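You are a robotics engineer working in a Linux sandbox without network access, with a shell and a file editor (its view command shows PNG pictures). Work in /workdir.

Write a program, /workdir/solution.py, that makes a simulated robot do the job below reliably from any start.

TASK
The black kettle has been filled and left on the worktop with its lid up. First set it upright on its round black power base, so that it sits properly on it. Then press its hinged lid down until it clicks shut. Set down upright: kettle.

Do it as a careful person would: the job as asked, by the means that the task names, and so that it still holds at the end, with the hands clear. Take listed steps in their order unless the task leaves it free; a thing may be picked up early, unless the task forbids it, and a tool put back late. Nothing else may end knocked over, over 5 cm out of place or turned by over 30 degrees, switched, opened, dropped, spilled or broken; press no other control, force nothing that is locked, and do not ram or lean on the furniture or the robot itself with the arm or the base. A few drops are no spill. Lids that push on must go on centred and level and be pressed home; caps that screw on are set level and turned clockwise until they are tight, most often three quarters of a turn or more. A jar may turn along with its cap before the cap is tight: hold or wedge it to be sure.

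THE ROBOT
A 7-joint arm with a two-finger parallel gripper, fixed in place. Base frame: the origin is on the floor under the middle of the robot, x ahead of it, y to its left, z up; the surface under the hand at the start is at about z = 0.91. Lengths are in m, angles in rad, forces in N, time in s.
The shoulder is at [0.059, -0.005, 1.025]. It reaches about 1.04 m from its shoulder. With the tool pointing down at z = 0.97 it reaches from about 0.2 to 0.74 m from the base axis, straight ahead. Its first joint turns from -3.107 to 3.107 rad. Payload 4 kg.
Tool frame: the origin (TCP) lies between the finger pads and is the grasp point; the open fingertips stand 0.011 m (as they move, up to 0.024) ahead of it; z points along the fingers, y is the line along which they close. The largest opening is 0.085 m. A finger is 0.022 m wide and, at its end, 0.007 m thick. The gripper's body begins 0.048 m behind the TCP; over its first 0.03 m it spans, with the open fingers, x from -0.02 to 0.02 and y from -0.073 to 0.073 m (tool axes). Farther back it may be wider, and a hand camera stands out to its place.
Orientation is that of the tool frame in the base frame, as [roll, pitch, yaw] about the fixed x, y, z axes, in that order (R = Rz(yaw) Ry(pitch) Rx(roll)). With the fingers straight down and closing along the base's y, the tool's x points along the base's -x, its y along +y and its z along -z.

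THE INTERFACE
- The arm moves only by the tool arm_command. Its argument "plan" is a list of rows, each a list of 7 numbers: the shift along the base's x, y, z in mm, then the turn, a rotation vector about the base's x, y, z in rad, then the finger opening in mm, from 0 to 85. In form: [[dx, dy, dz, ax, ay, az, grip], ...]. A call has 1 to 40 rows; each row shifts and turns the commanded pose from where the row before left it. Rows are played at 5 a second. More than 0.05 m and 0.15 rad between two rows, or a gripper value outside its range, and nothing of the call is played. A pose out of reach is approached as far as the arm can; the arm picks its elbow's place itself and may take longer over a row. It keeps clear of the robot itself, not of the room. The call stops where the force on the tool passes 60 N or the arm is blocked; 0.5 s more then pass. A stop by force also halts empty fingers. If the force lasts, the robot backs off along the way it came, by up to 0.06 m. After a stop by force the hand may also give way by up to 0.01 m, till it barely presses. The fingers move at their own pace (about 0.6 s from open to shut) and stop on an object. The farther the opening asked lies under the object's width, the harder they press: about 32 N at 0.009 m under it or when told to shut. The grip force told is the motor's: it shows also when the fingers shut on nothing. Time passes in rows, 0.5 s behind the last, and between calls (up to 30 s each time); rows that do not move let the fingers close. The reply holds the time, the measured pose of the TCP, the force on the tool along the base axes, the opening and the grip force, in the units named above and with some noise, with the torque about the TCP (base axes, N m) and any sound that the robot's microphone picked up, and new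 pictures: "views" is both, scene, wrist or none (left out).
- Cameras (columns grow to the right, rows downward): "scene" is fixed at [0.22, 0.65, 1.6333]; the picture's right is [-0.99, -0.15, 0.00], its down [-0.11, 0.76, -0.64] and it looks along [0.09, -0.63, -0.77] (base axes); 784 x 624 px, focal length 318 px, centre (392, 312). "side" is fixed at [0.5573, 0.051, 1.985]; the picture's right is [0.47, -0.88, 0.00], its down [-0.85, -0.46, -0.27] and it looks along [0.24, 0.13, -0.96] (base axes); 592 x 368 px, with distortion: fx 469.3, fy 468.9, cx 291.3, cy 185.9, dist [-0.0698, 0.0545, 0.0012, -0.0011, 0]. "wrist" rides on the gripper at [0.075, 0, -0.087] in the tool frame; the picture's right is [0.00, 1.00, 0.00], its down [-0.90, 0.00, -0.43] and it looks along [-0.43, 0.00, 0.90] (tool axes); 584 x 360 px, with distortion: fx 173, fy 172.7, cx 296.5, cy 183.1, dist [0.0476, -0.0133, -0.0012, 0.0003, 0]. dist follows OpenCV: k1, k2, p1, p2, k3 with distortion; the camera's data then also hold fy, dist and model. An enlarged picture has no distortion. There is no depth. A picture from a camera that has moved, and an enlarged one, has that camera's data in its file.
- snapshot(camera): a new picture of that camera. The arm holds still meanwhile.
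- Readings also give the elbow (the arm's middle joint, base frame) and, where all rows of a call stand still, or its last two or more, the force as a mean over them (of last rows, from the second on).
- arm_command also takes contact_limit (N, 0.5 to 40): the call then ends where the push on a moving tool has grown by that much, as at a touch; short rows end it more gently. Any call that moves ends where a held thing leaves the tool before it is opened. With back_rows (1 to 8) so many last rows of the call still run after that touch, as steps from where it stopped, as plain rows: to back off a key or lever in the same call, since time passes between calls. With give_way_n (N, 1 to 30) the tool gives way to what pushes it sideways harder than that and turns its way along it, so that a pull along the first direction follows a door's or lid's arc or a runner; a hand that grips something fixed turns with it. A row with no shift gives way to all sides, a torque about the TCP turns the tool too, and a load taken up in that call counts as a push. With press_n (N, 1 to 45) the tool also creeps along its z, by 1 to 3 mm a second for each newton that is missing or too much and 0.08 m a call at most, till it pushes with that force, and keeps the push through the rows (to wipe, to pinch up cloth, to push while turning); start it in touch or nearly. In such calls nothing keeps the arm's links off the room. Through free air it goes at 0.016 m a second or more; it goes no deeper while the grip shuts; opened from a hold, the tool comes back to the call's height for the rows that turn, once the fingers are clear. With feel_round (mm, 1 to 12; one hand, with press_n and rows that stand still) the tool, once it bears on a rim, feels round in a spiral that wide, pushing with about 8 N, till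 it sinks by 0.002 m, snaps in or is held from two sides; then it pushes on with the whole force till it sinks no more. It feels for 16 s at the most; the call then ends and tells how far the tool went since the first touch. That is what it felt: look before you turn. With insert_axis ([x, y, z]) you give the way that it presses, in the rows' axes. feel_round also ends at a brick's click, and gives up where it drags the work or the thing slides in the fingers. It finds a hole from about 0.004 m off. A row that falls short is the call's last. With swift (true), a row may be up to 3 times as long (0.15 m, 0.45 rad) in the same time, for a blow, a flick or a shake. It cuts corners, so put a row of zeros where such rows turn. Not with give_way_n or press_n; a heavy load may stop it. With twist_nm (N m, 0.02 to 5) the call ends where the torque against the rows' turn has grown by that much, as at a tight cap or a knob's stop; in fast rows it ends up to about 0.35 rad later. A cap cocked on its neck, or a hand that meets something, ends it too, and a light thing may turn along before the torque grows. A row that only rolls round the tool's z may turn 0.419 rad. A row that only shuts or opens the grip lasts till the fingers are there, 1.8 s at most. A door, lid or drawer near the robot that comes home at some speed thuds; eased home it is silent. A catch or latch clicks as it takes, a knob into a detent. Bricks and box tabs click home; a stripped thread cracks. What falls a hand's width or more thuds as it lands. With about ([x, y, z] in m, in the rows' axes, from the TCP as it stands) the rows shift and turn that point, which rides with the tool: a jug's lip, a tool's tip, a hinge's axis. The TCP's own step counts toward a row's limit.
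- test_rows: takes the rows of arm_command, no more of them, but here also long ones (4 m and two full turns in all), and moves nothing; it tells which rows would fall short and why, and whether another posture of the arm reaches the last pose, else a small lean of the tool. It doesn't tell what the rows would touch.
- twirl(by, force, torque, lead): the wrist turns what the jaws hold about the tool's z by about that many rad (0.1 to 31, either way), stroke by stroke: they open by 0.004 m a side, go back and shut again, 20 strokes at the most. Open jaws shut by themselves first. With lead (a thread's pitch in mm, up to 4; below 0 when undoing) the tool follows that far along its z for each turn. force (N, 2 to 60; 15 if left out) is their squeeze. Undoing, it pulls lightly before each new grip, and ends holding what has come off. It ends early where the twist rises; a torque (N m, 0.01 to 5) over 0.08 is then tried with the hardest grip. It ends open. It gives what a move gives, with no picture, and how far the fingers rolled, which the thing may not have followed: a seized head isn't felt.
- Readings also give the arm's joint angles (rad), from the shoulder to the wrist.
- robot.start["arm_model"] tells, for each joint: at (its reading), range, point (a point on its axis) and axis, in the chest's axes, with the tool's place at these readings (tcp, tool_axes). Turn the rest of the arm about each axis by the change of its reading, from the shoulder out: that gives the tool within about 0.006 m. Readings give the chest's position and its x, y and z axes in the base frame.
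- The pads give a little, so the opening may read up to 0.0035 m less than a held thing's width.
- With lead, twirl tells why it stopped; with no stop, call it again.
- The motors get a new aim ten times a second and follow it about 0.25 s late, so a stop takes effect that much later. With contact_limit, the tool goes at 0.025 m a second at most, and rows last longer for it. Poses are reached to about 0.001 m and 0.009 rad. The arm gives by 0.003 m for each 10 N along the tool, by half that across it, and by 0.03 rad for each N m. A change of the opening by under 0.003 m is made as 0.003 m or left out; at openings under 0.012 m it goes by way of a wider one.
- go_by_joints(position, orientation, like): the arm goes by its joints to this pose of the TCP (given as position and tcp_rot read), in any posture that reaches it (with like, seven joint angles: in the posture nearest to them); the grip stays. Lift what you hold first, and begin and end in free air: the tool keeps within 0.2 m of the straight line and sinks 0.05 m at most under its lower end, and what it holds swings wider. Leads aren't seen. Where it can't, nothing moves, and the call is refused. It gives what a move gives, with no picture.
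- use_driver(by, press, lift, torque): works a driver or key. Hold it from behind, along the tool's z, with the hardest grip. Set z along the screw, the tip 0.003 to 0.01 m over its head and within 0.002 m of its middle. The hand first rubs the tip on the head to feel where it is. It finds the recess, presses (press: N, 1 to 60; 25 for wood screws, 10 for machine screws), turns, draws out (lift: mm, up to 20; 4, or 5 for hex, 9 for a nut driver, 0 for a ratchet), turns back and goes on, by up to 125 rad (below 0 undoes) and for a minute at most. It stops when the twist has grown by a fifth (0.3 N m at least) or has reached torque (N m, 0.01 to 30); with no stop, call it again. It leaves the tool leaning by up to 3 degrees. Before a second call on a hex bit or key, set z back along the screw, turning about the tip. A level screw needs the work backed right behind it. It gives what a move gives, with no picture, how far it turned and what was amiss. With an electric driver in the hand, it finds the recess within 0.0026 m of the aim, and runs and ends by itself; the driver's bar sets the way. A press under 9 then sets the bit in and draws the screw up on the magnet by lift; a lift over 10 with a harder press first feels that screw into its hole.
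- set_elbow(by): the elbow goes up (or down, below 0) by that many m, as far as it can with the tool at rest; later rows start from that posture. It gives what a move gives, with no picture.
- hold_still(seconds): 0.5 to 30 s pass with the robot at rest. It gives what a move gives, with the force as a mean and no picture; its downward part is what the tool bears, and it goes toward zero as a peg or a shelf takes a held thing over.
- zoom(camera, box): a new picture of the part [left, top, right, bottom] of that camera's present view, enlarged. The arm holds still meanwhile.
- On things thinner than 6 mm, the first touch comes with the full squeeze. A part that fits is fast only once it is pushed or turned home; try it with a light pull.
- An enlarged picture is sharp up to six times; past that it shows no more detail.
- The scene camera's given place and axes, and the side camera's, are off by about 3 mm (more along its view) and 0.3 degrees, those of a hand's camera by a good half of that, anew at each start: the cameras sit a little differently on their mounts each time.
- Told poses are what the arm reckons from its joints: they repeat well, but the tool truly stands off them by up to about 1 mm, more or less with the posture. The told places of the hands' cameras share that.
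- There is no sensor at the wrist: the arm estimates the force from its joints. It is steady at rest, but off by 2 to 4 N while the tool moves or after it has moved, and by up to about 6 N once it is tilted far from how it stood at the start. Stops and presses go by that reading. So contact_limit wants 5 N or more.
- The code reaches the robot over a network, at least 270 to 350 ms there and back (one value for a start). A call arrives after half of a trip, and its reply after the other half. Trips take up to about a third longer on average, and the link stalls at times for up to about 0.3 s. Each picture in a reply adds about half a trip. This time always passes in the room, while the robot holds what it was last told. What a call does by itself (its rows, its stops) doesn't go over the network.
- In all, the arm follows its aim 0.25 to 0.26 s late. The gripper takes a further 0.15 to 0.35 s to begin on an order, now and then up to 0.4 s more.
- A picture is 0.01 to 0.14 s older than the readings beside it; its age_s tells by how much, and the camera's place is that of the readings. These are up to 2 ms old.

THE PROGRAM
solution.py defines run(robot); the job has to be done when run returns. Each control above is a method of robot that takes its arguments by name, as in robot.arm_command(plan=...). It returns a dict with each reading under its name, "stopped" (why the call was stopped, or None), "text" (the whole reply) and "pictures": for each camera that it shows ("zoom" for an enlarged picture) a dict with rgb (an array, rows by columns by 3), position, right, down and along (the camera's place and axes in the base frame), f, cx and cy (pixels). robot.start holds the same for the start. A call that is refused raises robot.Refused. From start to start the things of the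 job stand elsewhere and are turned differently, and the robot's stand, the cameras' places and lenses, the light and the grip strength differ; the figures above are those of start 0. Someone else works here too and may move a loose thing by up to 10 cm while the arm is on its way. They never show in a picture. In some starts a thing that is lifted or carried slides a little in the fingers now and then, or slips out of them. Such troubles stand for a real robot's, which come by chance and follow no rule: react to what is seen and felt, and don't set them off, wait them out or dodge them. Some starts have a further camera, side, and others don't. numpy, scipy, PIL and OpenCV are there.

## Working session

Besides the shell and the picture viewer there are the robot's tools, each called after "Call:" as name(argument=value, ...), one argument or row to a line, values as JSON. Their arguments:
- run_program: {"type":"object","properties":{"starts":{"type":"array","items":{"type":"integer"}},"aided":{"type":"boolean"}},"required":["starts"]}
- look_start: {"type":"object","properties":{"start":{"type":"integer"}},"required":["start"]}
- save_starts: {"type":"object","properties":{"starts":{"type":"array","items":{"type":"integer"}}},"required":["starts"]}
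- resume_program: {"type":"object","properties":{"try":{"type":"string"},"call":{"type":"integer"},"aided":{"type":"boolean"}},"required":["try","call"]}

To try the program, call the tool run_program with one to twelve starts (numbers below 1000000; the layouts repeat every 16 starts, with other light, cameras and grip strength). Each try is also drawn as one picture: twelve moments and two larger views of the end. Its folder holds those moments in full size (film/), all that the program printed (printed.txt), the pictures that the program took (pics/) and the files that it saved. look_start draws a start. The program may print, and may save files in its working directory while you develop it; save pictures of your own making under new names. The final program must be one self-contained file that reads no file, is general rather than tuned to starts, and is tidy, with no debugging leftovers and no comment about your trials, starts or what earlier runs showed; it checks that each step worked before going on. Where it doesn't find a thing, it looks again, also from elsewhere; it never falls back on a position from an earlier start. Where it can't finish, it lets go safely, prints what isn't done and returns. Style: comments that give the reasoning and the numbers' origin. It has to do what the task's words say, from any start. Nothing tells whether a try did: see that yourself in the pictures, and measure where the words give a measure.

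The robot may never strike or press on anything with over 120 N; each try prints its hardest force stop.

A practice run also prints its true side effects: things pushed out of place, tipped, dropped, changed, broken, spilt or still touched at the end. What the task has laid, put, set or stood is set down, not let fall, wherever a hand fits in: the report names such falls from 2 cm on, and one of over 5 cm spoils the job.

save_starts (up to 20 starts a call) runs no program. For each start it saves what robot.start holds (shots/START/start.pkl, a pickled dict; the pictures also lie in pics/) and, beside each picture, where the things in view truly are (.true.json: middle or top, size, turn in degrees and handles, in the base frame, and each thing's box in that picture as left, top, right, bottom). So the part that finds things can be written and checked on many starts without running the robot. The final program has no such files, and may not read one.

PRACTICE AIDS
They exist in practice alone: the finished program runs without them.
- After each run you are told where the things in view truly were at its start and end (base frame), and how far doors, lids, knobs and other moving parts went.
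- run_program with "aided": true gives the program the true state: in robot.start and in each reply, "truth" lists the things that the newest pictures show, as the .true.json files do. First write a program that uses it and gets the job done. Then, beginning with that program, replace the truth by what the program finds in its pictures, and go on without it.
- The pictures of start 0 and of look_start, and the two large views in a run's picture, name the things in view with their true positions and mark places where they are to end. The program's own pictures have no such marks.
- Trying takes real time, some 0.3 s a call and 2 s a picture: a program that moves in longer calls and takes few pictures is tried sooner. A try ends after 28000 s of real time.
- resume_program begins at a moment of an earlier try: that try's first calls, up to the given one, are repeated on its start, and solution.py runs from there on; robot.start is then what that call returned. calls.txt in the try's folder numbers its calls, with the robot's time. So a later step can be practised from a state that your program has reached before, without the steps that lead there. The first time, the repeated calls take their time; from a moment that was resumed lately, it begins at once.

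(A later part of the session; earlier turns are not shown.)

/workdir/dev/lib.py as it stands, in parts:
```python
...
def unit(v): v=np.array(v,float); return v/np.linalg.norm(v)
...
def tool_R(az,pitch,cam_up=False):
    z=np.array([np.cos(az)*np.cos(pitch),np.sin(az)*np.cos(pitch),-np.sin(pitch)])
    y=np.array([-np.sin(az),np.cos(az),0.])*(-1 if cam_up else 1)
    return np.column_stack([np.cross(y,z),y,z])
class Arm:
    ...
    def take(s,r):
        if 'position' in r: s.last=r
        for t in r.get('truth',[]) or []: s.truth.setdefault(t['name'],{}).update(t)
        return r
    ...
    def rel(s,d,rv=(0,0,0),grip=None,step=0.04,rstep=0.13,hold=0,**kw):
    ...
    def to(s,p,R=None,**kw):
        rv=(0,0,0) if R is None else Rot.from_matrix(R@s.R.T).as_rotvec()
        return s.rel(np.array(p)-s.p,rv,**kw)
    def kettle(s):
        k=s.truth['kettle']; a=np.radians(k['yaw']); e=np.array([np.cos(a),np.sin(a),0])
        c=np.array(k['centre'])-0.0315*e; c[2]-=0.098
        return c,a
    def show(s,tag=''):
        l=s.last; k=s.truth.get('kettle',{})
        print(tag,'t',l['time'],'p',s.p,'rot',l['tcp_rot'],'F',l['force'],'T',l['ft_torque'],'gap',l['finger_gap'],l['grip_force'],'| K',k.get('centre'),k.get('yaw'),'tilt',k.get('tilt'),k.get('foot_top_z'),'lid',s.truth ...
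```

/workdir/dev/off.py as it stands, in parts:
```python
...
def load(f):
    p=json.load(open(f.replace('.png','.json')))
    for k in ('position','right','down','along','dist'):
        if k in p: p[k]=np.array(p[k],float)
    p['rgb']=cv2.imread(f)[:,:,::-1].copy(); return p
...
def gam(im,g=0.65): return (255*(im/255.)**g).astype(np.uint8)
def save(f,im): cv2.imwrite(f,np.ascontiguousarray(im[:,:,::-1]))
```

View /workdir/m.png

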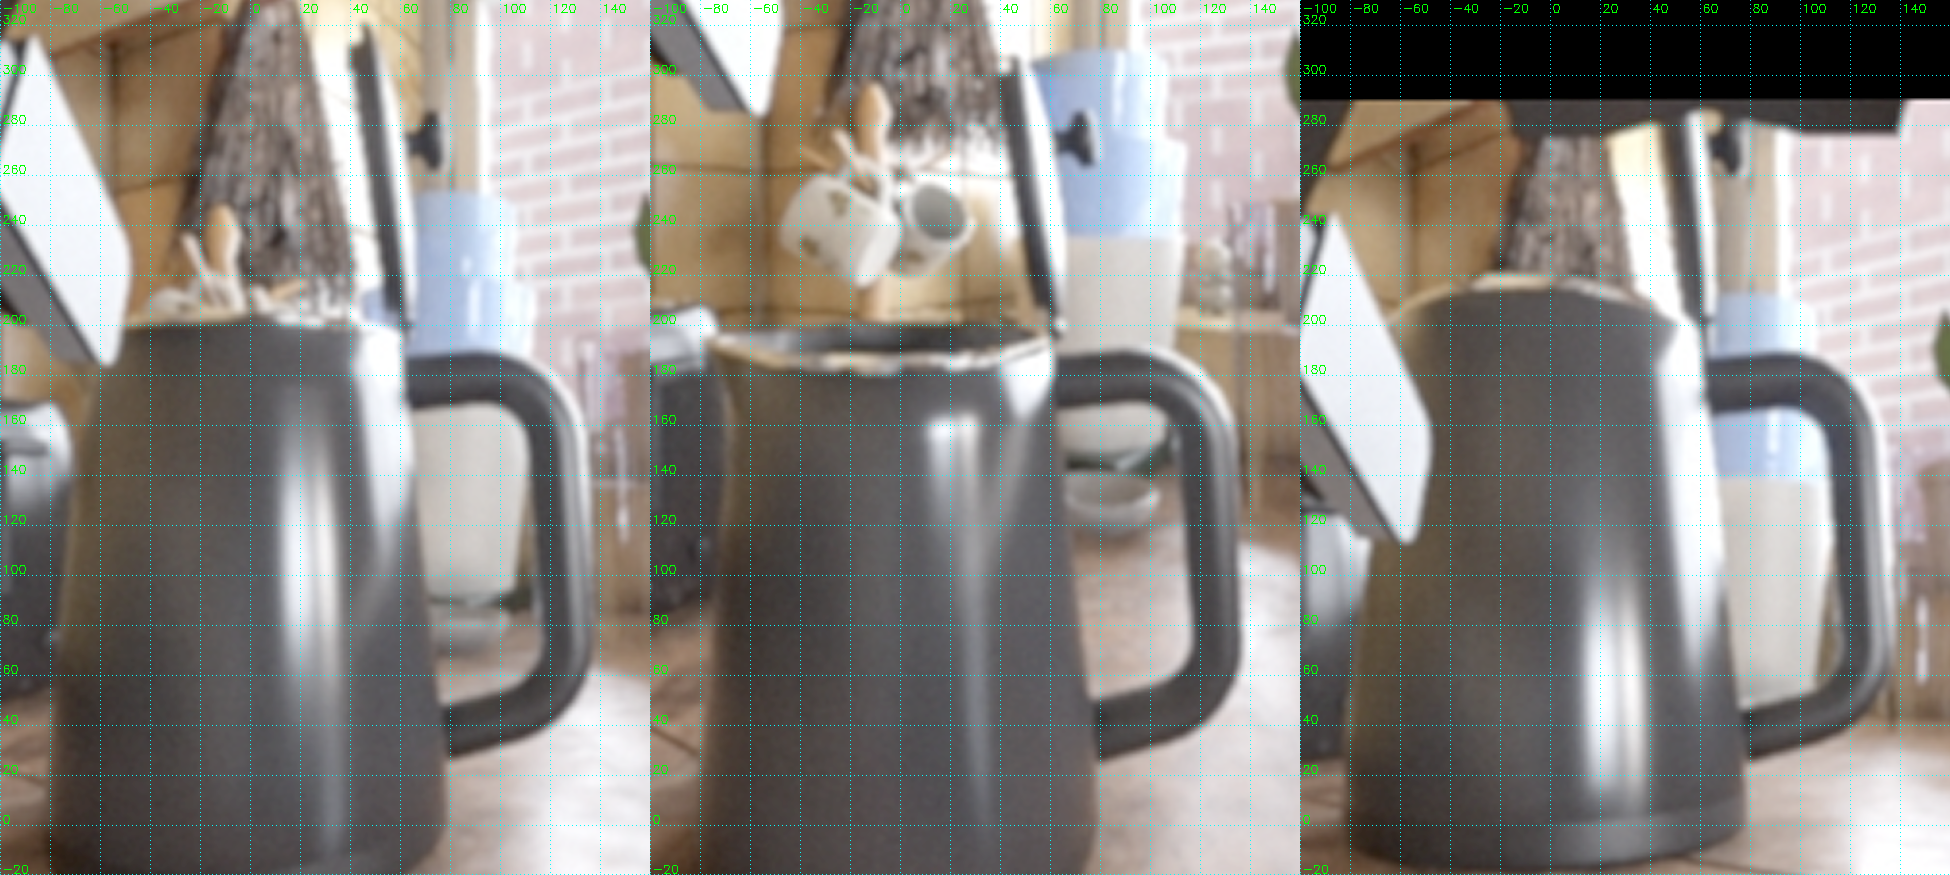

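```bash
cd /workdir; cat > dev/e2.py <<'E'
def run(robot):
    A=Arm(robot)
    A.rel([-0.1,0,0.05])
    for pitch,r,z in [(15,0.125,0.113),(45,0.120,0.15),(70,0.098,0.178)]:
        c,a=A.kettle(); e=np.array([np.cos(a),np.sin(a),0])
        R=tool_R(a+np.pi,np.radians(pitch))
        g=c+r*e+[0,0,z]
        A.to(g-0.07*R[:,2],R,grip=60)
        A.to(g,R,step=0.015,hold=3,views='wrist'); A.show('at')
        A.rel([0,0,0],grip=0,hold=5,views='scene'); A.show('closed')
        for i in range(4):
            A.rel([0,0,0.006],hold=3,views='scene'); A.show('lift')
        robot.zoom(camera='scene',box=[224, 178, 402, 356])
        A.take(robot.hold_still(seconds=3)); A.rel([0,0,0],views='both'); A.show('held')
        A.rel([0,0,-0.024],step=0.004,hold=3,views='scene'); A.show('down')
        A.rel([0,0,0],grip=60,hold=5,views='scene'); A.show('open')
        A.rel(-0.07*R[:,2],views='scene')
E
cat dev/lib.py dev/e2.py > solution.py
```

```text
(no output)
```

Call:
run_program(
  starts=[4],
  aided=true,
)

```text
start 4: the program ran to its end; ended at 88 s after 40 calls; force stops 0; side effects: none; picture: runs/005_start4/film.png
truly, at the start (base frame, m): kettle middle [0.661, 0.187, 1.008], turned 178.0 degrees; kettle base top [0.882, -0.136, 0.927], turned -22.0 degrees; kettle lid middle [0.639, 0.188, 1.166], turned to 81.9 degrees (shut 0.0, open 82.0); hob power key middle [0.367, -0.063, 0.916], slid to -0.0 (shut 0.0, open 0.002); hob minus key middle [0.339, -0.091, 0.916], slid to -0.0 (shut 0.0, open 0.002); kettle switch middle [0.641, 0.285, 0.932], turned to -0.0 degrees (shut 0.0, open 14.0); hob plus key middle [0.31, -0.12, 0.916], slid to -0.0 (shut 0.0, open 0.002); pan lid middle [0.438, -0.269, 1.021], turned -135.0 degrees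; dryer dial middle [0.371, -0.043, 0.762], turned to 0.0 degrees (shut 0.0, open 300.0); saucepan middle [0.422, -0.322, 0.967], turned -107.0 degrees; dryer water tank middle [0.671, 0.095, 0.762], slid to 0.0 (shut 0.0, open 0.26); pan lid middle [0.643, -0.325, 1.031], turned -135.0 degrees
truly, at the end (base frame, m): kettle middle [0.659, 0.188, 1.008], turned 178.0 degrees; kettle base top [0.882, -0.136, 0.927], turned -22.0 degrees; kettle lid middle [0.637, 0.188, 1.166], turned to 82.0 degrees (shut 0.0, open 82.0); kettle switch middle [0.638, 0.285, 0.932], turned to 0.0 degrees (shut 0.0, open 14.0); dryer water tank middle [0.671, 0.095, 0.762], slid to 0.0 (shut 0.0, open 0.26); toaster browning dial middle [0.927, 0.084, 0.948], turned to 100.0 degrees (shut 0.0, open 250.0)
truly, parts that move: kettle lid turns from 0 (shut) to 82 (open) degrees: 81.9 at the start, 79.8 to 82 on the way, 82 at the end; hob power key slides from 0 (shut) to 2 (open) mm: -0 at the start, -0 to -0 on the way, -0 at the end; hob minus key slides from 0 (shut) to 2 (open) mm: -0 at the start, -0 to -0 on the way, -0 at the end; kettle switch turns from 0 (shut) to 14 (open) degrees: -0 at the start, -0 to -0 on the way, 0 at the end; hob plus key slides from 0 (shut) to 2 (open) mm: -0 at the start, -0 to -0 on the way, -0 at the end; dryer dial turns from 0 (shut) to 300 (open) degrees: 0 at the start, 0 to 0 on the way, 0 at the end; dryer water tank slides from 0 (shut) to 260 (open) mm: 0 at the start, 0 to 0 on the way, 0 at the end; toaster browning dial turns from 0 (shut) to 250 (open) degrees: 100 at the start, 100 to 100 on the way, 100 at the end
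.3, -8.6] T [-0.16, -0.34, -0.78] gap 0.0232 21.4 | K [0.654, 0.188, 1.017] 178.0 tilt 5 [0.909, 1.124] lid 81.8
lift t 48.9 p [0.5715 0.1913 1.0817] rot [-3.133, 0.779, 3.109] F [-1.4, 0.9, -9.2] T [0.05, -0.24, -0.37] gap 0.0232 20.3 | K [0.652, 0.188, 1.02] 178.0 tilt 7 [0.909, 1.13] lid 81.8
held t 54.4 p [0.5715 0.1912 1.0817] rot [-3.133, 0.78, 3.108] F [-1.6, 1.0, -8.9] T [0.05, -0.28, -0.37] gap 0.0232 20.8 | K [0.652, 0.188, 1.02] 178.0 tilt 7 [0.909, 1.13] lid 81.8
down t 57.3 p [0.5703 0.1915 1.0596] rot [-3.135, 0.782, 3.105] F [-2.6, 1.3, 2.1] T [0.24, 0.1, -0.2] gap 0.0232 20.7 | K [0.659, 0.188, 1.008] 178.0 tilt 0 [0.91, 1.106] lid 81.9
open t 60.0 p [0.5703 0.1915 1.0596] rot [-3.135, 0.782, 3.105] F [-2.1, 1.9, 1.0] T [0.02, 0.08, -0.38] gap 0.0599 0.0 | K [0.659, 0.188, 1.008] 178.0 tilt 0 [0.91, 1.106] lid 81.9
at t 65.6 p [0.5928 0.1905 1.0875] rot [-3.136, 0.352, 3.112] F [-1.0, 0.3, 0.5] T [-0.1, -0.01, -0.15] gap 0.0599 0.0 | K [0.659, 0.188, 1.008] 178.0 tilt 0 [0.91, 1.106] lid 80.2
closed t 68.5 p [0.5928 0.1905 1.0875] rot [-3.136, 0.353, 3.11] F [-1.0, 1.0, 0.1] T [-0.09, -0.11, -0.2] gap 0.0235 20.8 | K [0.659, 0.188, 1.008] 178.0 tilt 0 [0.91, 1.106] lid 80.3
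lift t 70.3 p [0.5935 0.1902 1.0909] rot [-3.136, 0.346, 3.11] F [-1.1, 1.9, -10.2] T [-0.2, -0.22, -0.31] gap 0.0235 20.4 | K [0.658, 0.188, 1.01] 178.0 tilt 1 [0.91, 1.11] lid 81.3
lift t 72.1 p [0.5934 0.1904 1.0966] rot [-3.136, 0.342, 3.11] F [-0.1, -0.8, -11.0] T [0.2, -0.03, -0.32] gap 0.0235 20.7 | K [0.655, 0.188, 1.013] 178.0 tilt 3 [0.909, 1.117] lid 81.8
lift t 73.8 p [0.5938 0.1895 1.1027] rot [-3.138, 0.342, 3.107] F [-0.5, -1.3, -9.6] T [0.27, 0.09, -0.04] gap 0.0235 20.9 | K [0.652, 0.187, 1.017] 178.0 tilt 5 [0.909, 1.125] lid 81.8
lift t 75.6 p [0.5931 0.1904 1.1088] rot [-3.14, 0.342, 3.109] F [0.5, 1.3, -11.0] T [0.09, 0.18, -0.36] gap 0.0235 21.3 | K [0.648, 0.188, 1.021] 178.0 tilt 8 [0.909, 1.133] lid 81.7
held t 81.0 p [0.5931 0.1903 1.1088] rot [-3.14, 0.342, 3.109] F [0.3, 1.3, -10.5] T [0.11, 0.17, -0.34] gap 0.0235 21.5 | K [0.648, 0.188, 1.021] 178.0 tilt 8 [0.909, 1.133] lid 81.7
down t 83.9 p [0.5931 0.1902 1.0882] rot [-3.14, 0.356, 3.106] F [0.1, -0.1, 2.7] T [-0.14, -0.03, -0.14] gap 0.0235 20.8 | K [0.659, 0.188, 1.008] 178.0 tilt 0 [0.91, 1.106] lid 80.6
open t 86.5 p [0.593  0.1903 1.0872] rot [-3.135, 0.349, 3.108] F [-1.8, 2.1, 1.6] T [-0.16, -0.26, -0.27] gap 0.0605 0.0 | K [0.659, 0.188, 1.008] 178.0 tilt 0 [0.91, 1.106] lid 79.8
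```

```bash
cd /workdir; head -16 runs/005_start4/printed.txt; python3 - <<'E'
import sys; sys.path.insert(0,'dev')
from off import *
fs=sorted(glob.glob('runs/005_start4/pics/*zoom.png'))
ws=sorted(glob.glob('runs/005_start4/pics/*wrist.png')); print(ws)
a=np.hstack([gam(load(f)['rgb'])[:,200:784] for f in fs]); b=np.hstack([gam(load(f)['rgb']) for f in ws[2::2]])
save('m.png',np.vstack([a,b]))
E
```

```text
at t 11.3 p [0.5674 0.1912 1.0233] rot [3.133, 1.309, 3.1] F [-2.2, 1.5, -0.7] T [0.18, -0.03, -0.45] gap 0.0605 0.0 | K [0.661, 0.187, 1.008] 178.0 tilt 0 [0.91, 1.106] lid 81.9
closed t 14.3 p [0.5674 0.191  1.0231] rot [3.136, 1.309, 3.101] F [-1.5, 1.4, -0.9] T [0.01, 0.06, -0.5] gap 0.0224 21.0 | K [0.661, 0.187, 1.008] 178.0 tilt 0 [0.91, 1.106] lid 81.8
lift t 16.1 p [0.568  0.191  1.0271] rot [3.138, 1.299, 3.103] F [-1.8, 1.8, -11.0] T [0.16, -0.09, -0.62] gap 0.0224 20.7 | K [0.661, 0.187, 1.01] 178.0 tilt 1 [0.91, 1.11] lid 81.9
lift t 17.8 p [0.5677 0.1908 1.0335] rot [3.133, 1.304, 3.1] F [-1.3, 2.4, -11.2] T [0.37, -0.17, -0.78] gap 0.0224 20.8 | K [0.66, 0.187, 1.013] 178.0 tilt 3 [0.91, 1.117] lid 81.9
lift t 19.6 p [0.5673 0.1906 1.0413] rot [3.138, 1.302, 3.101] F [-1.6, 2.7, -10.3] T [0.27, 0.12, -0.95] gap 0.0224 21.1 | K [0.659, 0.187, 1.017] 178.0 tilt 5 [0.91, 1.125] lid 81.8
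lift t 21.3 p [0.567  0.1914 1.0474] rot [3.136, 1.306, 3.101] F [-0.4, 0.2, -10.4] T [0.2, -0.08, -0.46] gap 0.0224 20.2 | K [0.658, 0.188, 1.02] 178.0 tilt 7 [0.909, 1.131] lid 81.8
held t 26.8 p [0.567  0.1913 1.0473] rot [3.136, 1.306, 3.101] F [-0.6, 0.1, -10.1] T [0.2, -0.1, -0.43] gap 0.0224 20.8 | K [0.658, 0.188, 1.02] 178.0 tilt 7 [0.909, 1.131] lid 81.7
down t 29.7 p [0.5662 0.1911 1.0246] rot [3.134, 1.316, 3.103] F [-5.1, 1.9, -3.7] T [0.22, -0.1, -0.41] gap 0.0224 20.7 | K [0.659, 0.188, 1.008] 178.0 tilt 0 [0.91, 1.107] lid 81.9
open t 33.5 p [0.5663 0.1911 1.0247] rot [3.137, 1.314, 3.105] F [-3.2, 1.6, -1.3] T [0.28, -0.07, -0.53] gap 0.0605 0.2 | K [0.659, 0.188, 1.008] 178.0 tilt 0 [0.91, 1.106] lid 82.0
at t 39.3 p [0.5701 0.1913 1.0594] rot [-3.133, 0.782, 3.108] F [-2.6, 1.7, -2.1] T [-0.19, -0.27, -0.4] gap 0.0605 0.1 | K [0.659, 0.188, 1.008] 178.0 tilt 0 [0.91, 1.106] lid 82.0
closed t 41.9 p [0.5701 0.1913 1.0595] rot [-3.133, 0.782, 3.107] F [-2.3, 2.3, -1.9] T [-0.23, -0.24, -0.51] gap 0.0232 20.8 | K [0.659, 0.188, 1.008] 178.0 tilt 0 [0.91, 1.106] lid 82.0
lift t 43.6 p [0.5721 0.1913 1.0631] rot [-3.131, 0.777, 3.108] F [-1.2, 0.7, -9.5] T [0.06, -0.19, -0.3] gap 0.0232 21.0 | K [0.659, 0.188, 1.01] 178.0 tilt 1 [0.91, 1.11] lid 81.9
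lift t 45.4 p [0.5716 0.1912 1.0696] rot [-3.135, 0.778, 3.108] F [-1.5, 1.4, -9.4] T [0.03, -0.14, -0.22] gap 0.0232 20.9 | K [0.657, 0.188, 1.013] 178.0 tilt 3 [0.91, 1.117] lid 81.8
lift t 47.2 p [0.5716 0.1914 1.0763] rot [-3.129, 0.78, 3.108] F [-1.9, 2.3, -8.6] T [-0.16, -0.34, -0.78] gap 0.0232 21.4 | K [0.654, 0.188, 1.017] 178.0 tilt 5 [0.909, 1.124] lid 81.8
lift t 48.9 p [0.5715 0.1913 1.0817] rot [-3.133, 0.779, 3.109] F [-1.4, 0.9, -9.2] T [0.05, -0.24, -0.37] gap 0.0232 20.3 | K [0.652, 0.188, 1.02] 178.0 tilt 7 [0.909, 1.13] lid 81.8
held t 54.4 p [0.5715 0.1912 1.0817] rot [-3.133, 0.78, 3.108] F [-1.6, 1.0, -8.9] T [0.05, -0.28, -0.37] gap 0.0232 20.8 | K [0.652, 0.188, 1.02] 178.0 tilt 7 [0.909, 1.13] lid 81.8
['runs/005_start4/pics/000_wrist.png', 'runs/005_start4/pics/004_wrist.png', 'runs/005_start4/pics/012_wrist.png', 'runs/005_start4/pics/017_wrist.png', 'runs/005_start4/pics/025_wrist.png', 'runs/005_start4/pics/030_wrist.png', 'runs/005_start4/pics/038_wrist.png']
```

View /workdir/m.png

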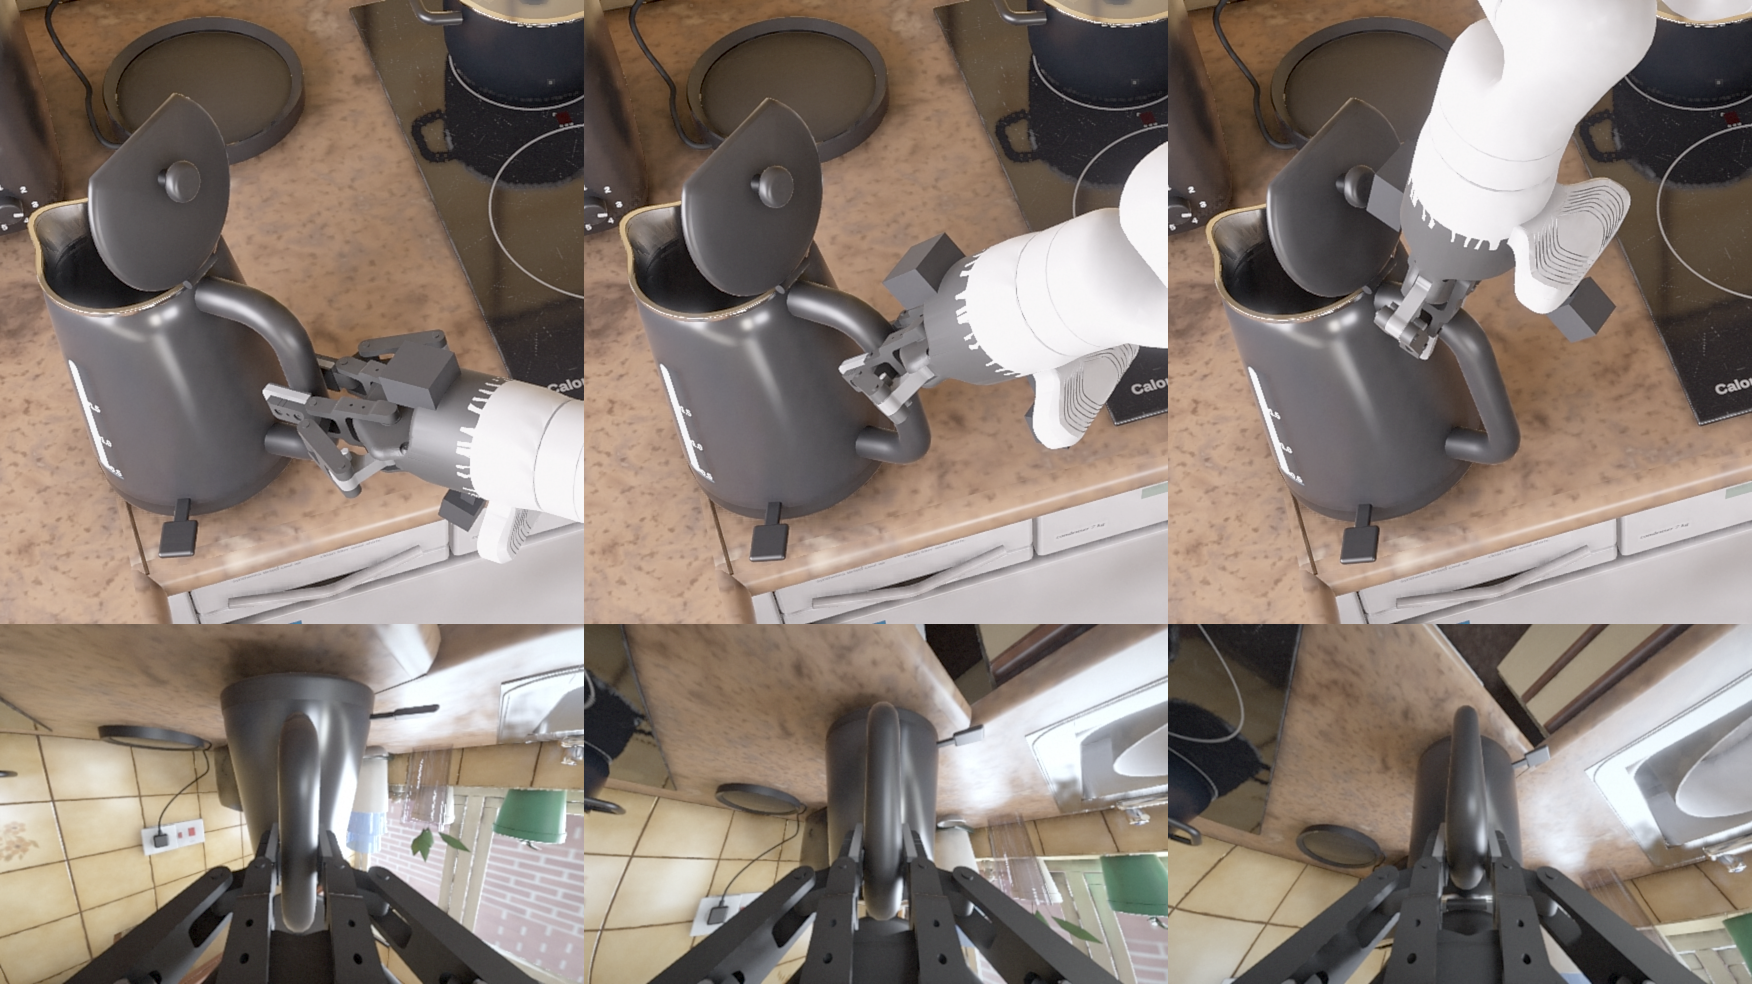

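```bash
cd /workdir; cat >> dev/lib.py <<'E'
def zoom_at(robot,cam,X,r):
    p=robot.start['pictures'][cam]; d=np.array(X)-p['position']; z=d@p['along']
    u=np.array([p['cx']+p['f']*(d@p['right'])/z,p['cy']+p['f']*(d@p['down'])/z]); h=p['f']*r/z
    H,W=p['rgb'].shape[:2]
    return robot.zoom(camera=cam,box=[max(0,int(u[0]-h)),max(0,int(u[1]-h)),min(W,int(u[0]+h)),min(H,int(u[1]+h))])
E
cat > dev/e3.py <<'E'
def run(robot):
    A=Arm(robot)
    A.rel([-0.05,0,0.05])
    c,a=A.kettle(); e=np.array([np.cos(a),np.sin(a),0])
    R=tool_R(a-np.pi/2,np.radians(10))
    g=c+0.123*e+[0,0,0.145]
    A.to(g-0.1*R[:,2],R,grip=45)
    A.to(g+0.005*R[:,2],R,step=0.015,hold=3,views='wrist'); A.show('at')
    A.rel([0,0,0],grip=0,hold=5,views='scene'); A.show('closed')
    for i in range(6):
        A.rel([0,0,0.012],step=0.004,hold=3,views='scene'); A.show('lift')
    zoom_at(robot,'scene',c+[0,0,0.15],0.22)
    A.rel([0,0,-0.072],step=0.004,hold=3,views='scene'); A.show('down')
    A.rel([0,0,0],grip=45,hold=5,views='scene'); A.show('open')
    A.rel(-0.1*R[:,2],views='scene')
    A.rel([0,0,0.15])
    c,a=A.kettle(); e=np.array([np.cos(a),np.sin(a),0])
    # top bar pinch, hanging
    R=tool_R(a-np.pi/2,np.radians(10))
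E
cat dev/lib.py dev/e3.py > solution.py
```

```text
(no output)
```

Call:
run_program(
  starts=[8],
  aided=true,
)

```text
start 8: the program ran to its end; ended at 42 s after 15 calls; force stops 0; side effects: none; picture: runs/006_start8/film.png
truly, at the start (base frame, m): kettle middle [0.785, 0.226, 1.008], turned 105.0 degrees; kettle base top [0.856, -0.115, 0.927], turned -169.0 degrees; kettle lid middle [0.779, 0.246, 1.166], turned to 81.9 degrees (shut 0.0, open 82.0); hob power key middle [0.402, -0.098, 0.916], slid to -0.0 (shut 0.0, open 0.002); hob minus key middle [0.374, -0.127, 0.916], slid to -0.0 (shut 0.0, open 0.002); hob plus key middle [0.346, -0.155, 0.916], slid to -0.0 (shut 0.0, open 0.002); hob one zone key middle [0.303, -0.197, 0.916], slid to -0.0 (shut 0.0, open 0.002); pan lid middle [0.474, -0.304, 1.021], turned -135.0 degrees; dryer dial middle [0.407, -0.079, 0.762], turned to 0.0 degrees (shut 0.0, open 300.0); dryer water tank middle [0.707, 0.06, 0.762], slid to 0.0 (shut 0.0, open 0.26); hob two zone key middle [0.275, -0.226, 0.916], slid to -0.0 (shut 0.0, open 0.002); saucepan middle [0.457, -0.357, 0.967], turned -107.0 degrees
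truly, at the end (base frame, m): kettle middle [0.784, 0.227, 1.008], turned 105.0 degrees; kettle base top [0.856, -0.115, 0.927], turned -169.0 degrees; kettle lid middle [0.778, 0.248, 1.166], turned to 81.9 degrees (shut 0.0, open 82.0); kettle switch middle [0.871, 0.274, 0.932], turned to 0.0 degrees (shut 0.0, open 14.0); coffee cup middle [1.084, 0.183, 1.159], turned 89.0 degrees
truly, parts that move: kettle lid turns from 0 (shut) to 82 (open) degrees: 81.9 at the start, 81.8 to 81.9 on the way, 81.9 at the end; hob power key slides from 0 (shut) to 2 (open) mm: -0 at the start, -0 to -0 on the way, -0 at the end; hob minus key slides from 0 (shut) to 2 (open) mm: -0 at the start, -0 to -0 on the way, -0 at the end; hob plus key slides from 0 (shut) to 2 (open) mm: -0 at the start, -0 to -0 on the way, -0 at the end; hob one zone key slides from 0 (shut) to 2 (open) mm: -0 at the start, -0 to -0 on the way, -0 at the end; dryer dial turns from 0 (shut) to 300 (open) degrees: 0 at the start, 0 to 0 on the way, 0 at the end; dryer water tank slides from 0 (shut) to 260 (open) mm: 0 at the start, 0 to 0 on the way, 0 at the end; hob two zone key slides from 0 (shut) to 2 (open) mm: -0 at the start, -0 to -0 on the way, -0 at the end
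at t 8.5 p [0.7664 0.3147 1.0539] rot [3.124, 1.396, -2.899] F [1.2, -0.6, -5.4] T [0.09, -0.65, 0.21] gap 0.0452 0.0 | K [0.785, 0.226, 1.008] 105.0 tilt 0 [0.91, 1.106] lid 81.9
closed t 11.6 p [0.7667 0.3142 1.0536] rot [3.077, 1.4, -2.947] F [2.1, -1.8, -4.8] T [0.47, -0.67, 0.03] gap 0.0235 35.6 | K [0.785, 0.226, 1.008] 105.0 tilt 0 [0.91, 1.106] lid 81.9
lift t 14.2 p [0.7673 0.3148 1.0618] rot [3.088, 1.396, -2.932] F [1.3, -0.2, -19.1] T [1.52, -0.47, 0.09] gap 0.0245 35.9 | K [0.784, 0.229, 1.012] 105.0 tilt 2 [0.909, 1.115] lid 81.8
lift t 17.4 p [0.7669 0.3152 1.0769] rot [3.131, 1.391, -2.89] F [3.2, -0.8, -19.7] T [1.51, -0.52, 0.21] gap 0.0245 35.3 | K [0.783, 0.229, 1.028] 104.0 tilt 2 [0.925, 1.131] lid 81.8
lift t 19.9 p [0.7665 0.3146 1.0904] rot [3.133, 1.393, -2.89] F [3.0, 0.6, -19.5] T [1.48, -0.51, -0.03] gap 0.0245 36.0 | K [0.782, 0.228, 1.041] 104.0 tilt 2 [0.938, 1.144] lid 81.8
lift t 22.5 p [0.7669 0.3148 1.1024] rot [3.133, 1.393, -2.889] F [2.0, -0.6, -19.8] T [1.52, -0.49, 0.11] gap 0.0245 36.4 | K [0.783, 0.228, 1.053] 105.0 tilt 2 [0.95, 1.156] lid 81.8
lift t 24.9 p [0.7671 0.315  1.1139] rot [3.133, 1.393, -2.889] F [1.6, -0.4, -20.6] T [1.56, -0.64, 0.08] gap 0.0245 35.6 | K [0.783, 0.229, 1.065] 105.0 tilt 2 [0.962, 1.168] lid 81.8
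lift t 27.3 p [0.7663 0.3146 1.1262] rot [3.133, 1.393, -2.889] F [2.9, -1.0, -19.8] T [1.64, -0.52, 0.21] gap 0.0248 36.4 | K [0.783, 0.228, 1.077] 105.0 tilt 2 [0.973, 1.18] lid 81.8
down t 33.3 p [0.7662 0.3144 1.0571] rot [-3.032, 1.398, -2.773] F [2.4, 0.9, -14.1] T [0.84, -0.57, 0.17] gap 0.0248 36.2 | K [0.783, 0.227, 1.01] 105.0 tilt 1 [0.909, 1.11] lid 81.8
open t 37.8 p [0.7668 0.3144 1.052 ] rot [-3.135, 1.4, -2.873] F [3.0, -0.1, -6.5] T [0.13, -0.77, 0.09] gap 0.0447 0.1 | K [0.784, 0.227, 1.008] 105.0 tilt 0 [0.91, 1.106] lid 81.9
```

```bash
cd /workdir; python3 - <<'E'
import sys; sys.path.insert(0,'dev')
from off import *
fs=sorted(glob.glob('runs/006_start8/pics/*zoom.png'))
ws=sorted(glob.glob('runs/006_start8/pics/*wrist.png'))
a=gam(load(fs[0])['rgb']); b=np.zeros((624,584,3),np.uint8); b[:360]=gam(load(ws[-1])['rgb'])
save('m.png',np.hstack([a,b]))
E
```

```text
(no output)
```

View /workdir/m.png

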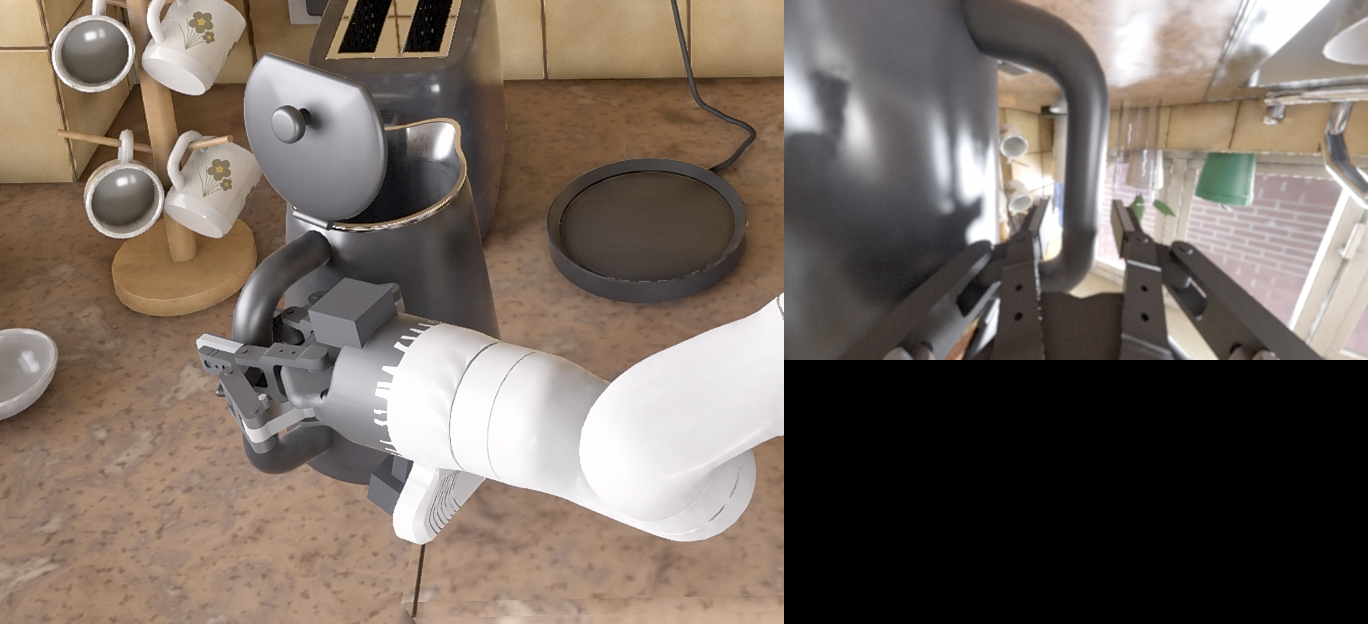

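```bash
cd /workdir; cat > dev/e3.py <<'E'
def run(robot):
    A=Arm(robot)
    A.rel([-0.0,-0.03,0.05])
    for pitch,z,dep in [(45,0.125,0.0),(30,0.135,0.0),(15,0.145,0.0),(45,0.125,0.012),(45,0.125,-0.008)]:
        c,a=A.kettle(); e=np.array([np.cos(a),np.sin(a),0])
        R=tool_R(a-np.pi/2,np.radians(pitch))
        g=c+0.124*e+[0,0,z]+dep*R[:,2]
        t=R[:,2]*[1,1,0]; t=unit(t)
        A.to(g-0.07*t,R,grip=42)
        A.to(g,R,step=0.015,hold=3,views='wrist'); A.show('at %s %s'%(pitch,dep))
        A.rel([0,0,0],grip=0,hold=5)
        for i in range(2):
            A.rel([0,0,0.02],step=0.004,hold=3,views='scene'); A.show('lift')
        A.rel([0,0,0],hold=30,views='scene'); A.show('held')
        zoom_at(robot,'scene',c+[0,0,0.15],0.22)
        A.rel([0,0,-0.04],step=0.004,hold=3)
        A.rel([0,0,0],grip=42,hold=5)
        A.rel(-0.07*t,views='scene')
E
cat dev/lib.py dev/e3.py > solution.py
```

```text
(no output)
```

Call:
run_program(
  starts=[4],
  aided=true,
)

```text
start 4: the program ran to its end; ended at 129 s after 51 calls; force stops 0; side effects: black pan lid is still touched; picture: runs/007_start4/film.png
truly, at the start (base frame, m): kettle middle [0.661, 0.187, 1.008], turned 178.0 degrees; kettle base top [0.882, -0.136, 0.927], turned -22.0 degrees; kettle lid middle [0.639, 0.188, 1.166], turned to 81.9 degrees (shut 0.0, open 82.0); hob power key middle [0.367, -0.063, 0.916], slid to -0.0 (shut 0.0, open 0.002); hob minus key middle [0.339, -0.091, 0.916], slid to -0.0 (shut 0.0, open 0.002); kettle switch middle [0.641, 0.285, 0.932], turned to -0.0 degrees (shut 0.0, open 14.0); hob plus key middle [0.31, -0.12, 0.916], slid to -0.0 (shut 0.0, open 0.002); pan lid middle [0.438, -0.269, 1.021], turned -135.0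 degrees; dryer dial middle [0.371, -0.043, 0.762], turned to 0.0 degrees (shut 0.0, open 300.0); saucepan middle [0.422, -0.322, 0.967], turned -107.0 degrees; dryer water tank middle [0.671, 0.095, 0.762], slid to 0.0 (shut 0.0, open 0.26); pan lid middle [0.643, -0.325, 1.031], turned -135.0 degrees
truly, at the end (base frame, m): kettle middle [0.661, 0.187, 1.008], turned 178.0 degrees; kettle base top [0.882, -0.136, 0.927], turned -22.0 degrees; kettle lid middle [0.639, 0.188, 1.166], turned to 81.9 degrees (shut 0.0, open 82.0); kettle switch middle [0.641, 0.285, 0.932], turned to -0.0 degrees (shut 0.0, open 14.0); pan lid middle [0.475, -0.269, 1.021], turned -142.0 degrees; dryer water tank middle [0.671, 0.095, 0.762], slid to 0.0 (shut 0.0, open 0.26); saucepan middle [0.452, -0.323, 0.967], turned -111.0 degrees; dryer dial middle [0.371, -0.043, 0.762], turned to 0.0 degrees (shut 0.0, open 300.0); pan lid middle [0.643, -0.325, 1.031], turned -135.0 degrees; stew pan middle [0.643, -0.325, 0.964], turned -135.0 degrees; toaster browning dial middle [0.927, 0.084, 0.948], turned to 100.0 degrees (shut 0.0, open 250.0)
truly, parts that move: kettle lid turns from 0 (shut) to 82 (open) degrees: 81.9 at the start, 81.9 to 81.9 on the way, 81.9 at the end; hob power key slides from 0 (shut) to 2 (open) mm: -0 at the start, -0 to -0 on the way, -0 at the end; hob minus key slides from 0 (shut) to 2 (open) mm: -0 at the start, -0 to -0 on the way, -0 at the end; kettle switch turns from 0 (shut) to 14 (open) degrees: -0 at the start, -0 to -0 on the way, -0 at the end; hob plus key slides from 0 (shut) to 2 (open) mm: -0 at the start, -0 to -0 on the way, -0 at the end; dryer dial turns from 0 (shut) to 300 (open) degrees: 0 at the start, 0 to 0 on the way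, 0 at the end; dryer water tank slides from 0 (shut) to 260 (open) mm: 0 at the start, 0 to 0 on the way, 0 at the end; toaster browning dial turns from 0 (shut) to 250 (open) degrees: 100 at the start, 100 to 100 on the way, 100 at the end
outside); the commanded pose is now the measured one
at 15 0.0 t 55.7 p [0.5349 0.073  1.1052] rot [3.11, 0.656, -2.046] F [-2.3, -0.7, -3.1] T [0.32, -0.24, -0.12] gap 0.0421 0.1 | K [0.661, 0.187, 1.008] 178.0 tilt 0 [0.91, 1.106] lid 81.9
lift t 60.7 p [0.5348 0.0725 1.1238] rot [3.107, 0.654, -2.047] F [-1.8, -0.8, -3.2] T [0.32, -0.1, -0.48] gap 0.0 17.2 | K [0.661, 0.187, 1.008] 178.0 tilt 0 [0.91, 1.106] lid 81.9
lift t 63.4 p [0.5338 0.0739 1.1439] rot [3.107, 0.655, -2.058] F [-1.7, 0.1, -4.5] T [0.21, -0.22, -0.41] gap 0.0 17.2 | K [0.661, 0.187, 1.008] 178.0 tilt 0 [0.91, 1.106] lid 81.9
held t 70.7 p [0.5338 0.0738 1.1438] rot [3.107, 0.655, -2.058] F [-1.6, 0.0, -4.6] T [0.23, -0.22, -0.4] gap 0.0 17.3 | K [0.661, 0.187, 1.008] 178.0 tilt 0 [0.91, 1.106] lid 81.9
at 45 0.012 t 80.5 p [0.5306 0.0695 1.1074] rot [3.129, 0.665, -2.034] F [-2.3, 0.4, -1.4] T [0.19, -0.08, -0.4] gap 0.0421 0.0 | K [0.661, 0.187, 1.008] 178.0 tilt 0 [0.91, 1.106] lid 81.9
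lift t 86.4 p [0.5321 0.0711 1.1187] rot [3.1, 0.667, -2.047] F [-1.7, 1.1, -3.6] T [0.06, -0.32, -0.43] gap 0.0 17.2 | K [0.661, 0.187, 1.008] 178.0 tilt 0 [0.91, 1.106] lid 81.9
lift t 89.1 p [0.5313 0.0729 1.1345] rot [3.1, 0.667, -2.056] F [-0.5, 0.0, -2.6] T [0.22, 0.07, -0.22] gap 0.0 17.0 | K [0.661, 0.187, 1.008] 178.0 tilt 0 [0.91, 1.106] lid 81.9
held t 96.3 p [0.5313 0.0728 1.1346] rot [3.1, 0.667, -2.056] F [-0.5, 0.2, -2.7] T [0.22, 0.07, -0.22] gap 0.0 16.7 | K [0.661, 0.187, 1.008] 178.0 tilt 0 [0.91, 1.106] lid 81.9
STOP stopped in row 2: the arm was blocked (upper arm on something outside); the commanded pose is now the measured one
STOP stopped in row 2: the arm was blocked (upper arm on something outside); the commanded pose is now the measured one
at 45 -0.008 t 106.5 p [0.5265 0.0709 1.1102] rot [-3.113, 0.681, -1.993] F [-2.1, -0.6, -2.8] T [0.28, -0.4, -0.22] gap 0.0424 0.2 | K [0.661, 0.187, 1.008] 178.0 tilt 0 [0.91, 1.106] lid 81.9
lift t 111.8 p [0.5258 0.0711 1.1292] rot [-3.119, 0.677, -2.002] F [-0.7, 0.1, -3.6] T [0.39, -0.1, -0.42] gap 0.0 16.5 | K [0.661, 0.187, 1.008] 178.0 tilt 0 [0.91, 1.106] lid 81.9
lift t 113.8 p [0.5243 0.0713 1.1452] rot [-3.117, 0.677, -2.002] F [-0.7, 0.7, -2.8] T [0.17, -0.07, -0.43] gap 0.0 16.5 | K [0.661, 0.187, 1.008] 178.0 tilt 0 [0.91, 1.106] lid 81.9
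held t 120.9 p [0.5243 0.0714 1.145 ] rot [-3.119, 0.677, -2.002] F [-0.6, 0.7, -2.9] T [0.18, -0.06, -0.42] gap 0.0 16.9 | K [0.661, 0.187, 1.008] 178.0 tilt 0 [0.91, 1.106] lid 81.9
```

View /workdir/runs/007_start4/film.png

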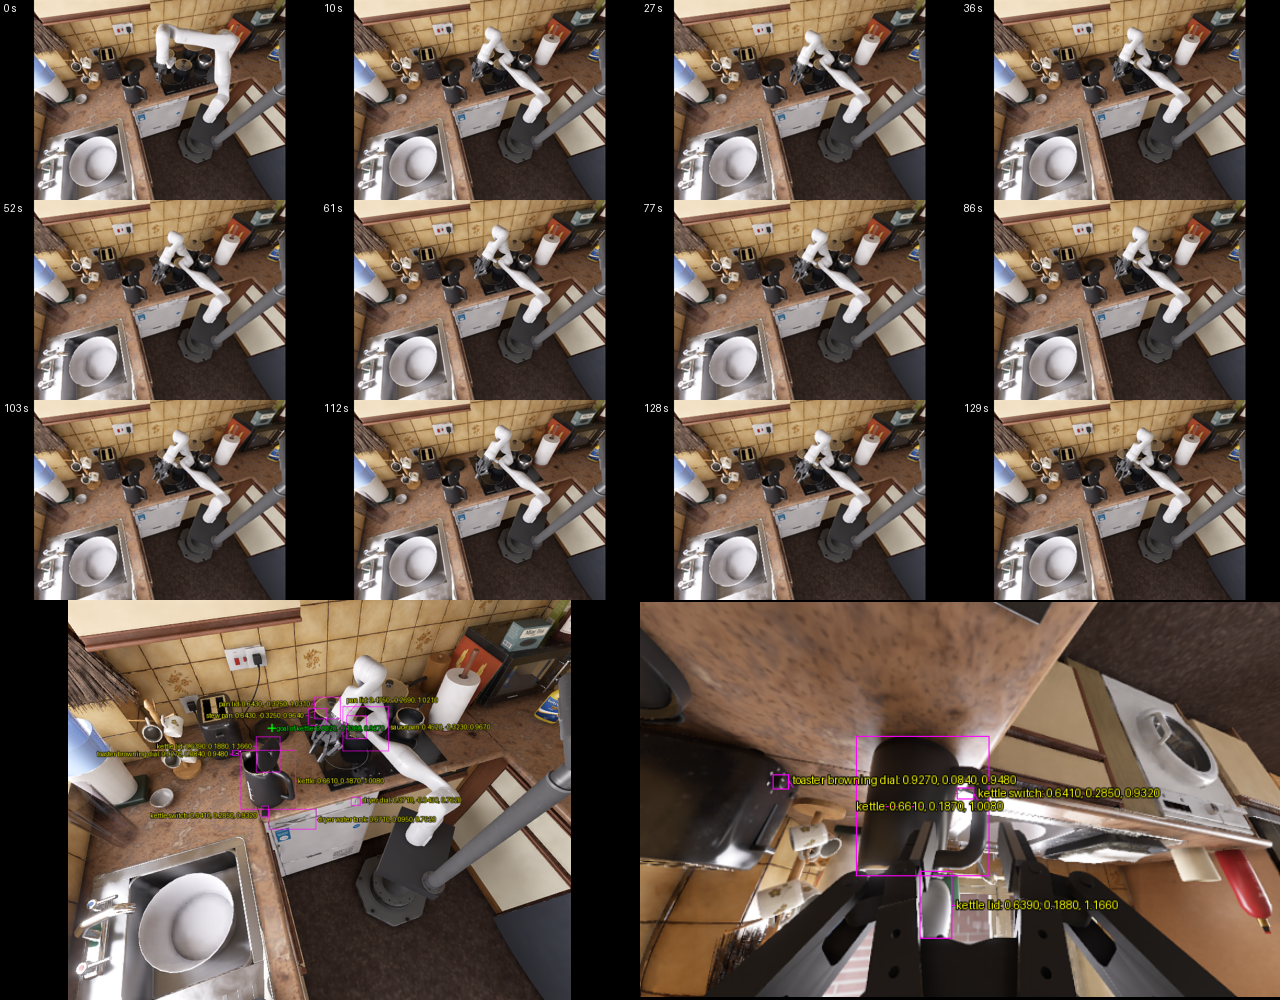

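```bash
cd /workdir; head -8 runs/007_start4/printed.txt; head -12 runs/007_start4/calls.txt | cut -c1-200; ls runs/007_start4/film
```

```text
STOP stopped in row 10: the arm was blocked (upper arm on something outside); the commanded pose is now the measured one
STOP stopped in row 2: the arm was blocked (upper arm on something outside); the commanded pose is now the measured one
at 45 0.0 t 5.4 p [0.5446 0.0946 1.0912] rot [3.032, 0.583, -2.101] F [-2.1, -0.4, -1.7] T [0.04, -0.16, -0.25] gap 0.0421 0.1 | K [0.661, 0.187, 1.008] 178.0 tilt 0 [0.91, 1.106] lid 81.9
lift t 10.3 p [0.5444 0.0955 1.1109] rot [3.03, 0.581, -2.101] F [-2.1, -1.2, -1.8] T [0.34, -0.24, -0.48] gap 0.0 14.5 | K [0.661, 0.187, 1.008] 178.0 tilt 0 [0.91, 1.106] lid 81.9
lift t 12.9 p [0.5444 0.095  1.1306] rot [3.03, 0.581, -2.101] F [-0.7, -1.1, -0.9] T [0.24, 0.11, -0.27] gap 0.0 14.4 | K [0.661, 0.187, 1.008] 178.0 tilt 0 [0.91, 1.106] lid 81.9
held t 20.1 p [0.5444 0.095  1.1306] rot [3.03, 0.581, -2.101] F [-0.7, -0.8, -0.9] T [0.21, 0.09, -0.28] gap 0.0 13.9 | K [0.661, 0.187, 1.008] 178.0 tilt 0 [0.91, 1.106] lid 81.9
at 30 0.0 t 30.1 p [0.5409 0.0803 1.0952] rot [3.058, 0.62, -2.075] F [0.6, -1.4, -0.9] T [0.26, 0.3, -0.25] gap 0.0424 0.0 | K [0.661, 0.187, 1.008] 178.0 tilt 0 [0.91, 1.106] lid 81.9
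lift t 35.8 p [0.542  0.0826 1.1069] rot [3.03, 0.62, -2.088] F [-1.4, -1.5, -4.0] T [0.47, -0.12, -0.35] gap 0.0 15.6 | K [0.661, 0.187, 1.008] 178.0 tilt 0 [0.91, 1.106] lid 81.9
1 1.1 s arm_command
2 4.3 s arm_command
3 5.4 s arm_command
4 7.9 s arm_command
5 10.3 s arm_command
6 12.9 s arm_command
7 20.1 s arm_command
8 20.5 s zoom
9 24.1 s arm_command
10 26.7 s arm_command
11 27.7 s arm_command
12 29.0 s arm_command
00_0s.png
01_10s.png
02_27s.png
03_36s.png
04_52s.png
05_61s.png
06_77s.png
07_86s.png
08_103s.png
09_112s.png
10_128s.png
11_129s.png
```

```bash
cd /workdir; cat > dev/e3.py <<'E'
def run(robot):
    A=Arm(robot)
    print(robot.test_rows(plan=[[0,0,50,0,0,0.5,85],[100,0,0,0,-0.5,0,85],[500,0,0,0,0,0,85]]))
    A.rel([-0.05,0,0.05])
    for pitch,z,dep,gr in [(45,0.125,0.0,20),(30,0.135,0.0,20),(15,0.145,0.0,20),(45,0.125,0.012,20),(45,0.125,-0.006,20),(45,0.125,0.004,0)]:
        c,a=A.kettle(); e=np.array([np.cos(a),np.sin(a),0])
        R=tool_R(a-np.pi/2,np.radians(pitch))
        g=c+0.124*e+[0,0,z]+dep*R[:,2]
        t=R[:,2]*[1,1,0]; t=unit(t)
        A.to(g-0.07*t,R,grip=42)
        A.to(g,R,step=0.015,hold=3,views='wrist'); A.show('at %s %s'%(pitch,dep))
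        A.rel([0,0,0],grip=gr,hold=5)
        A.rel([0,0,0.04],step=0.004,hold=3,views='scene'); A.show('lift')
        A.rel([0,0,0],hold=30,views='scene'); A.show('held')
        zoom_at(robot,'scene',c+[0,0,0.15],0.22)
        A.rel([0,0,-0.04],step=0.004,hold=3)
        A.rel([0,0,0],grip=42,hold=5)
        A.rel(-0.07*t,views='scene')
E
cat dev/lib.py dev/e3.py > solution.py
```

```text
(no output)
```

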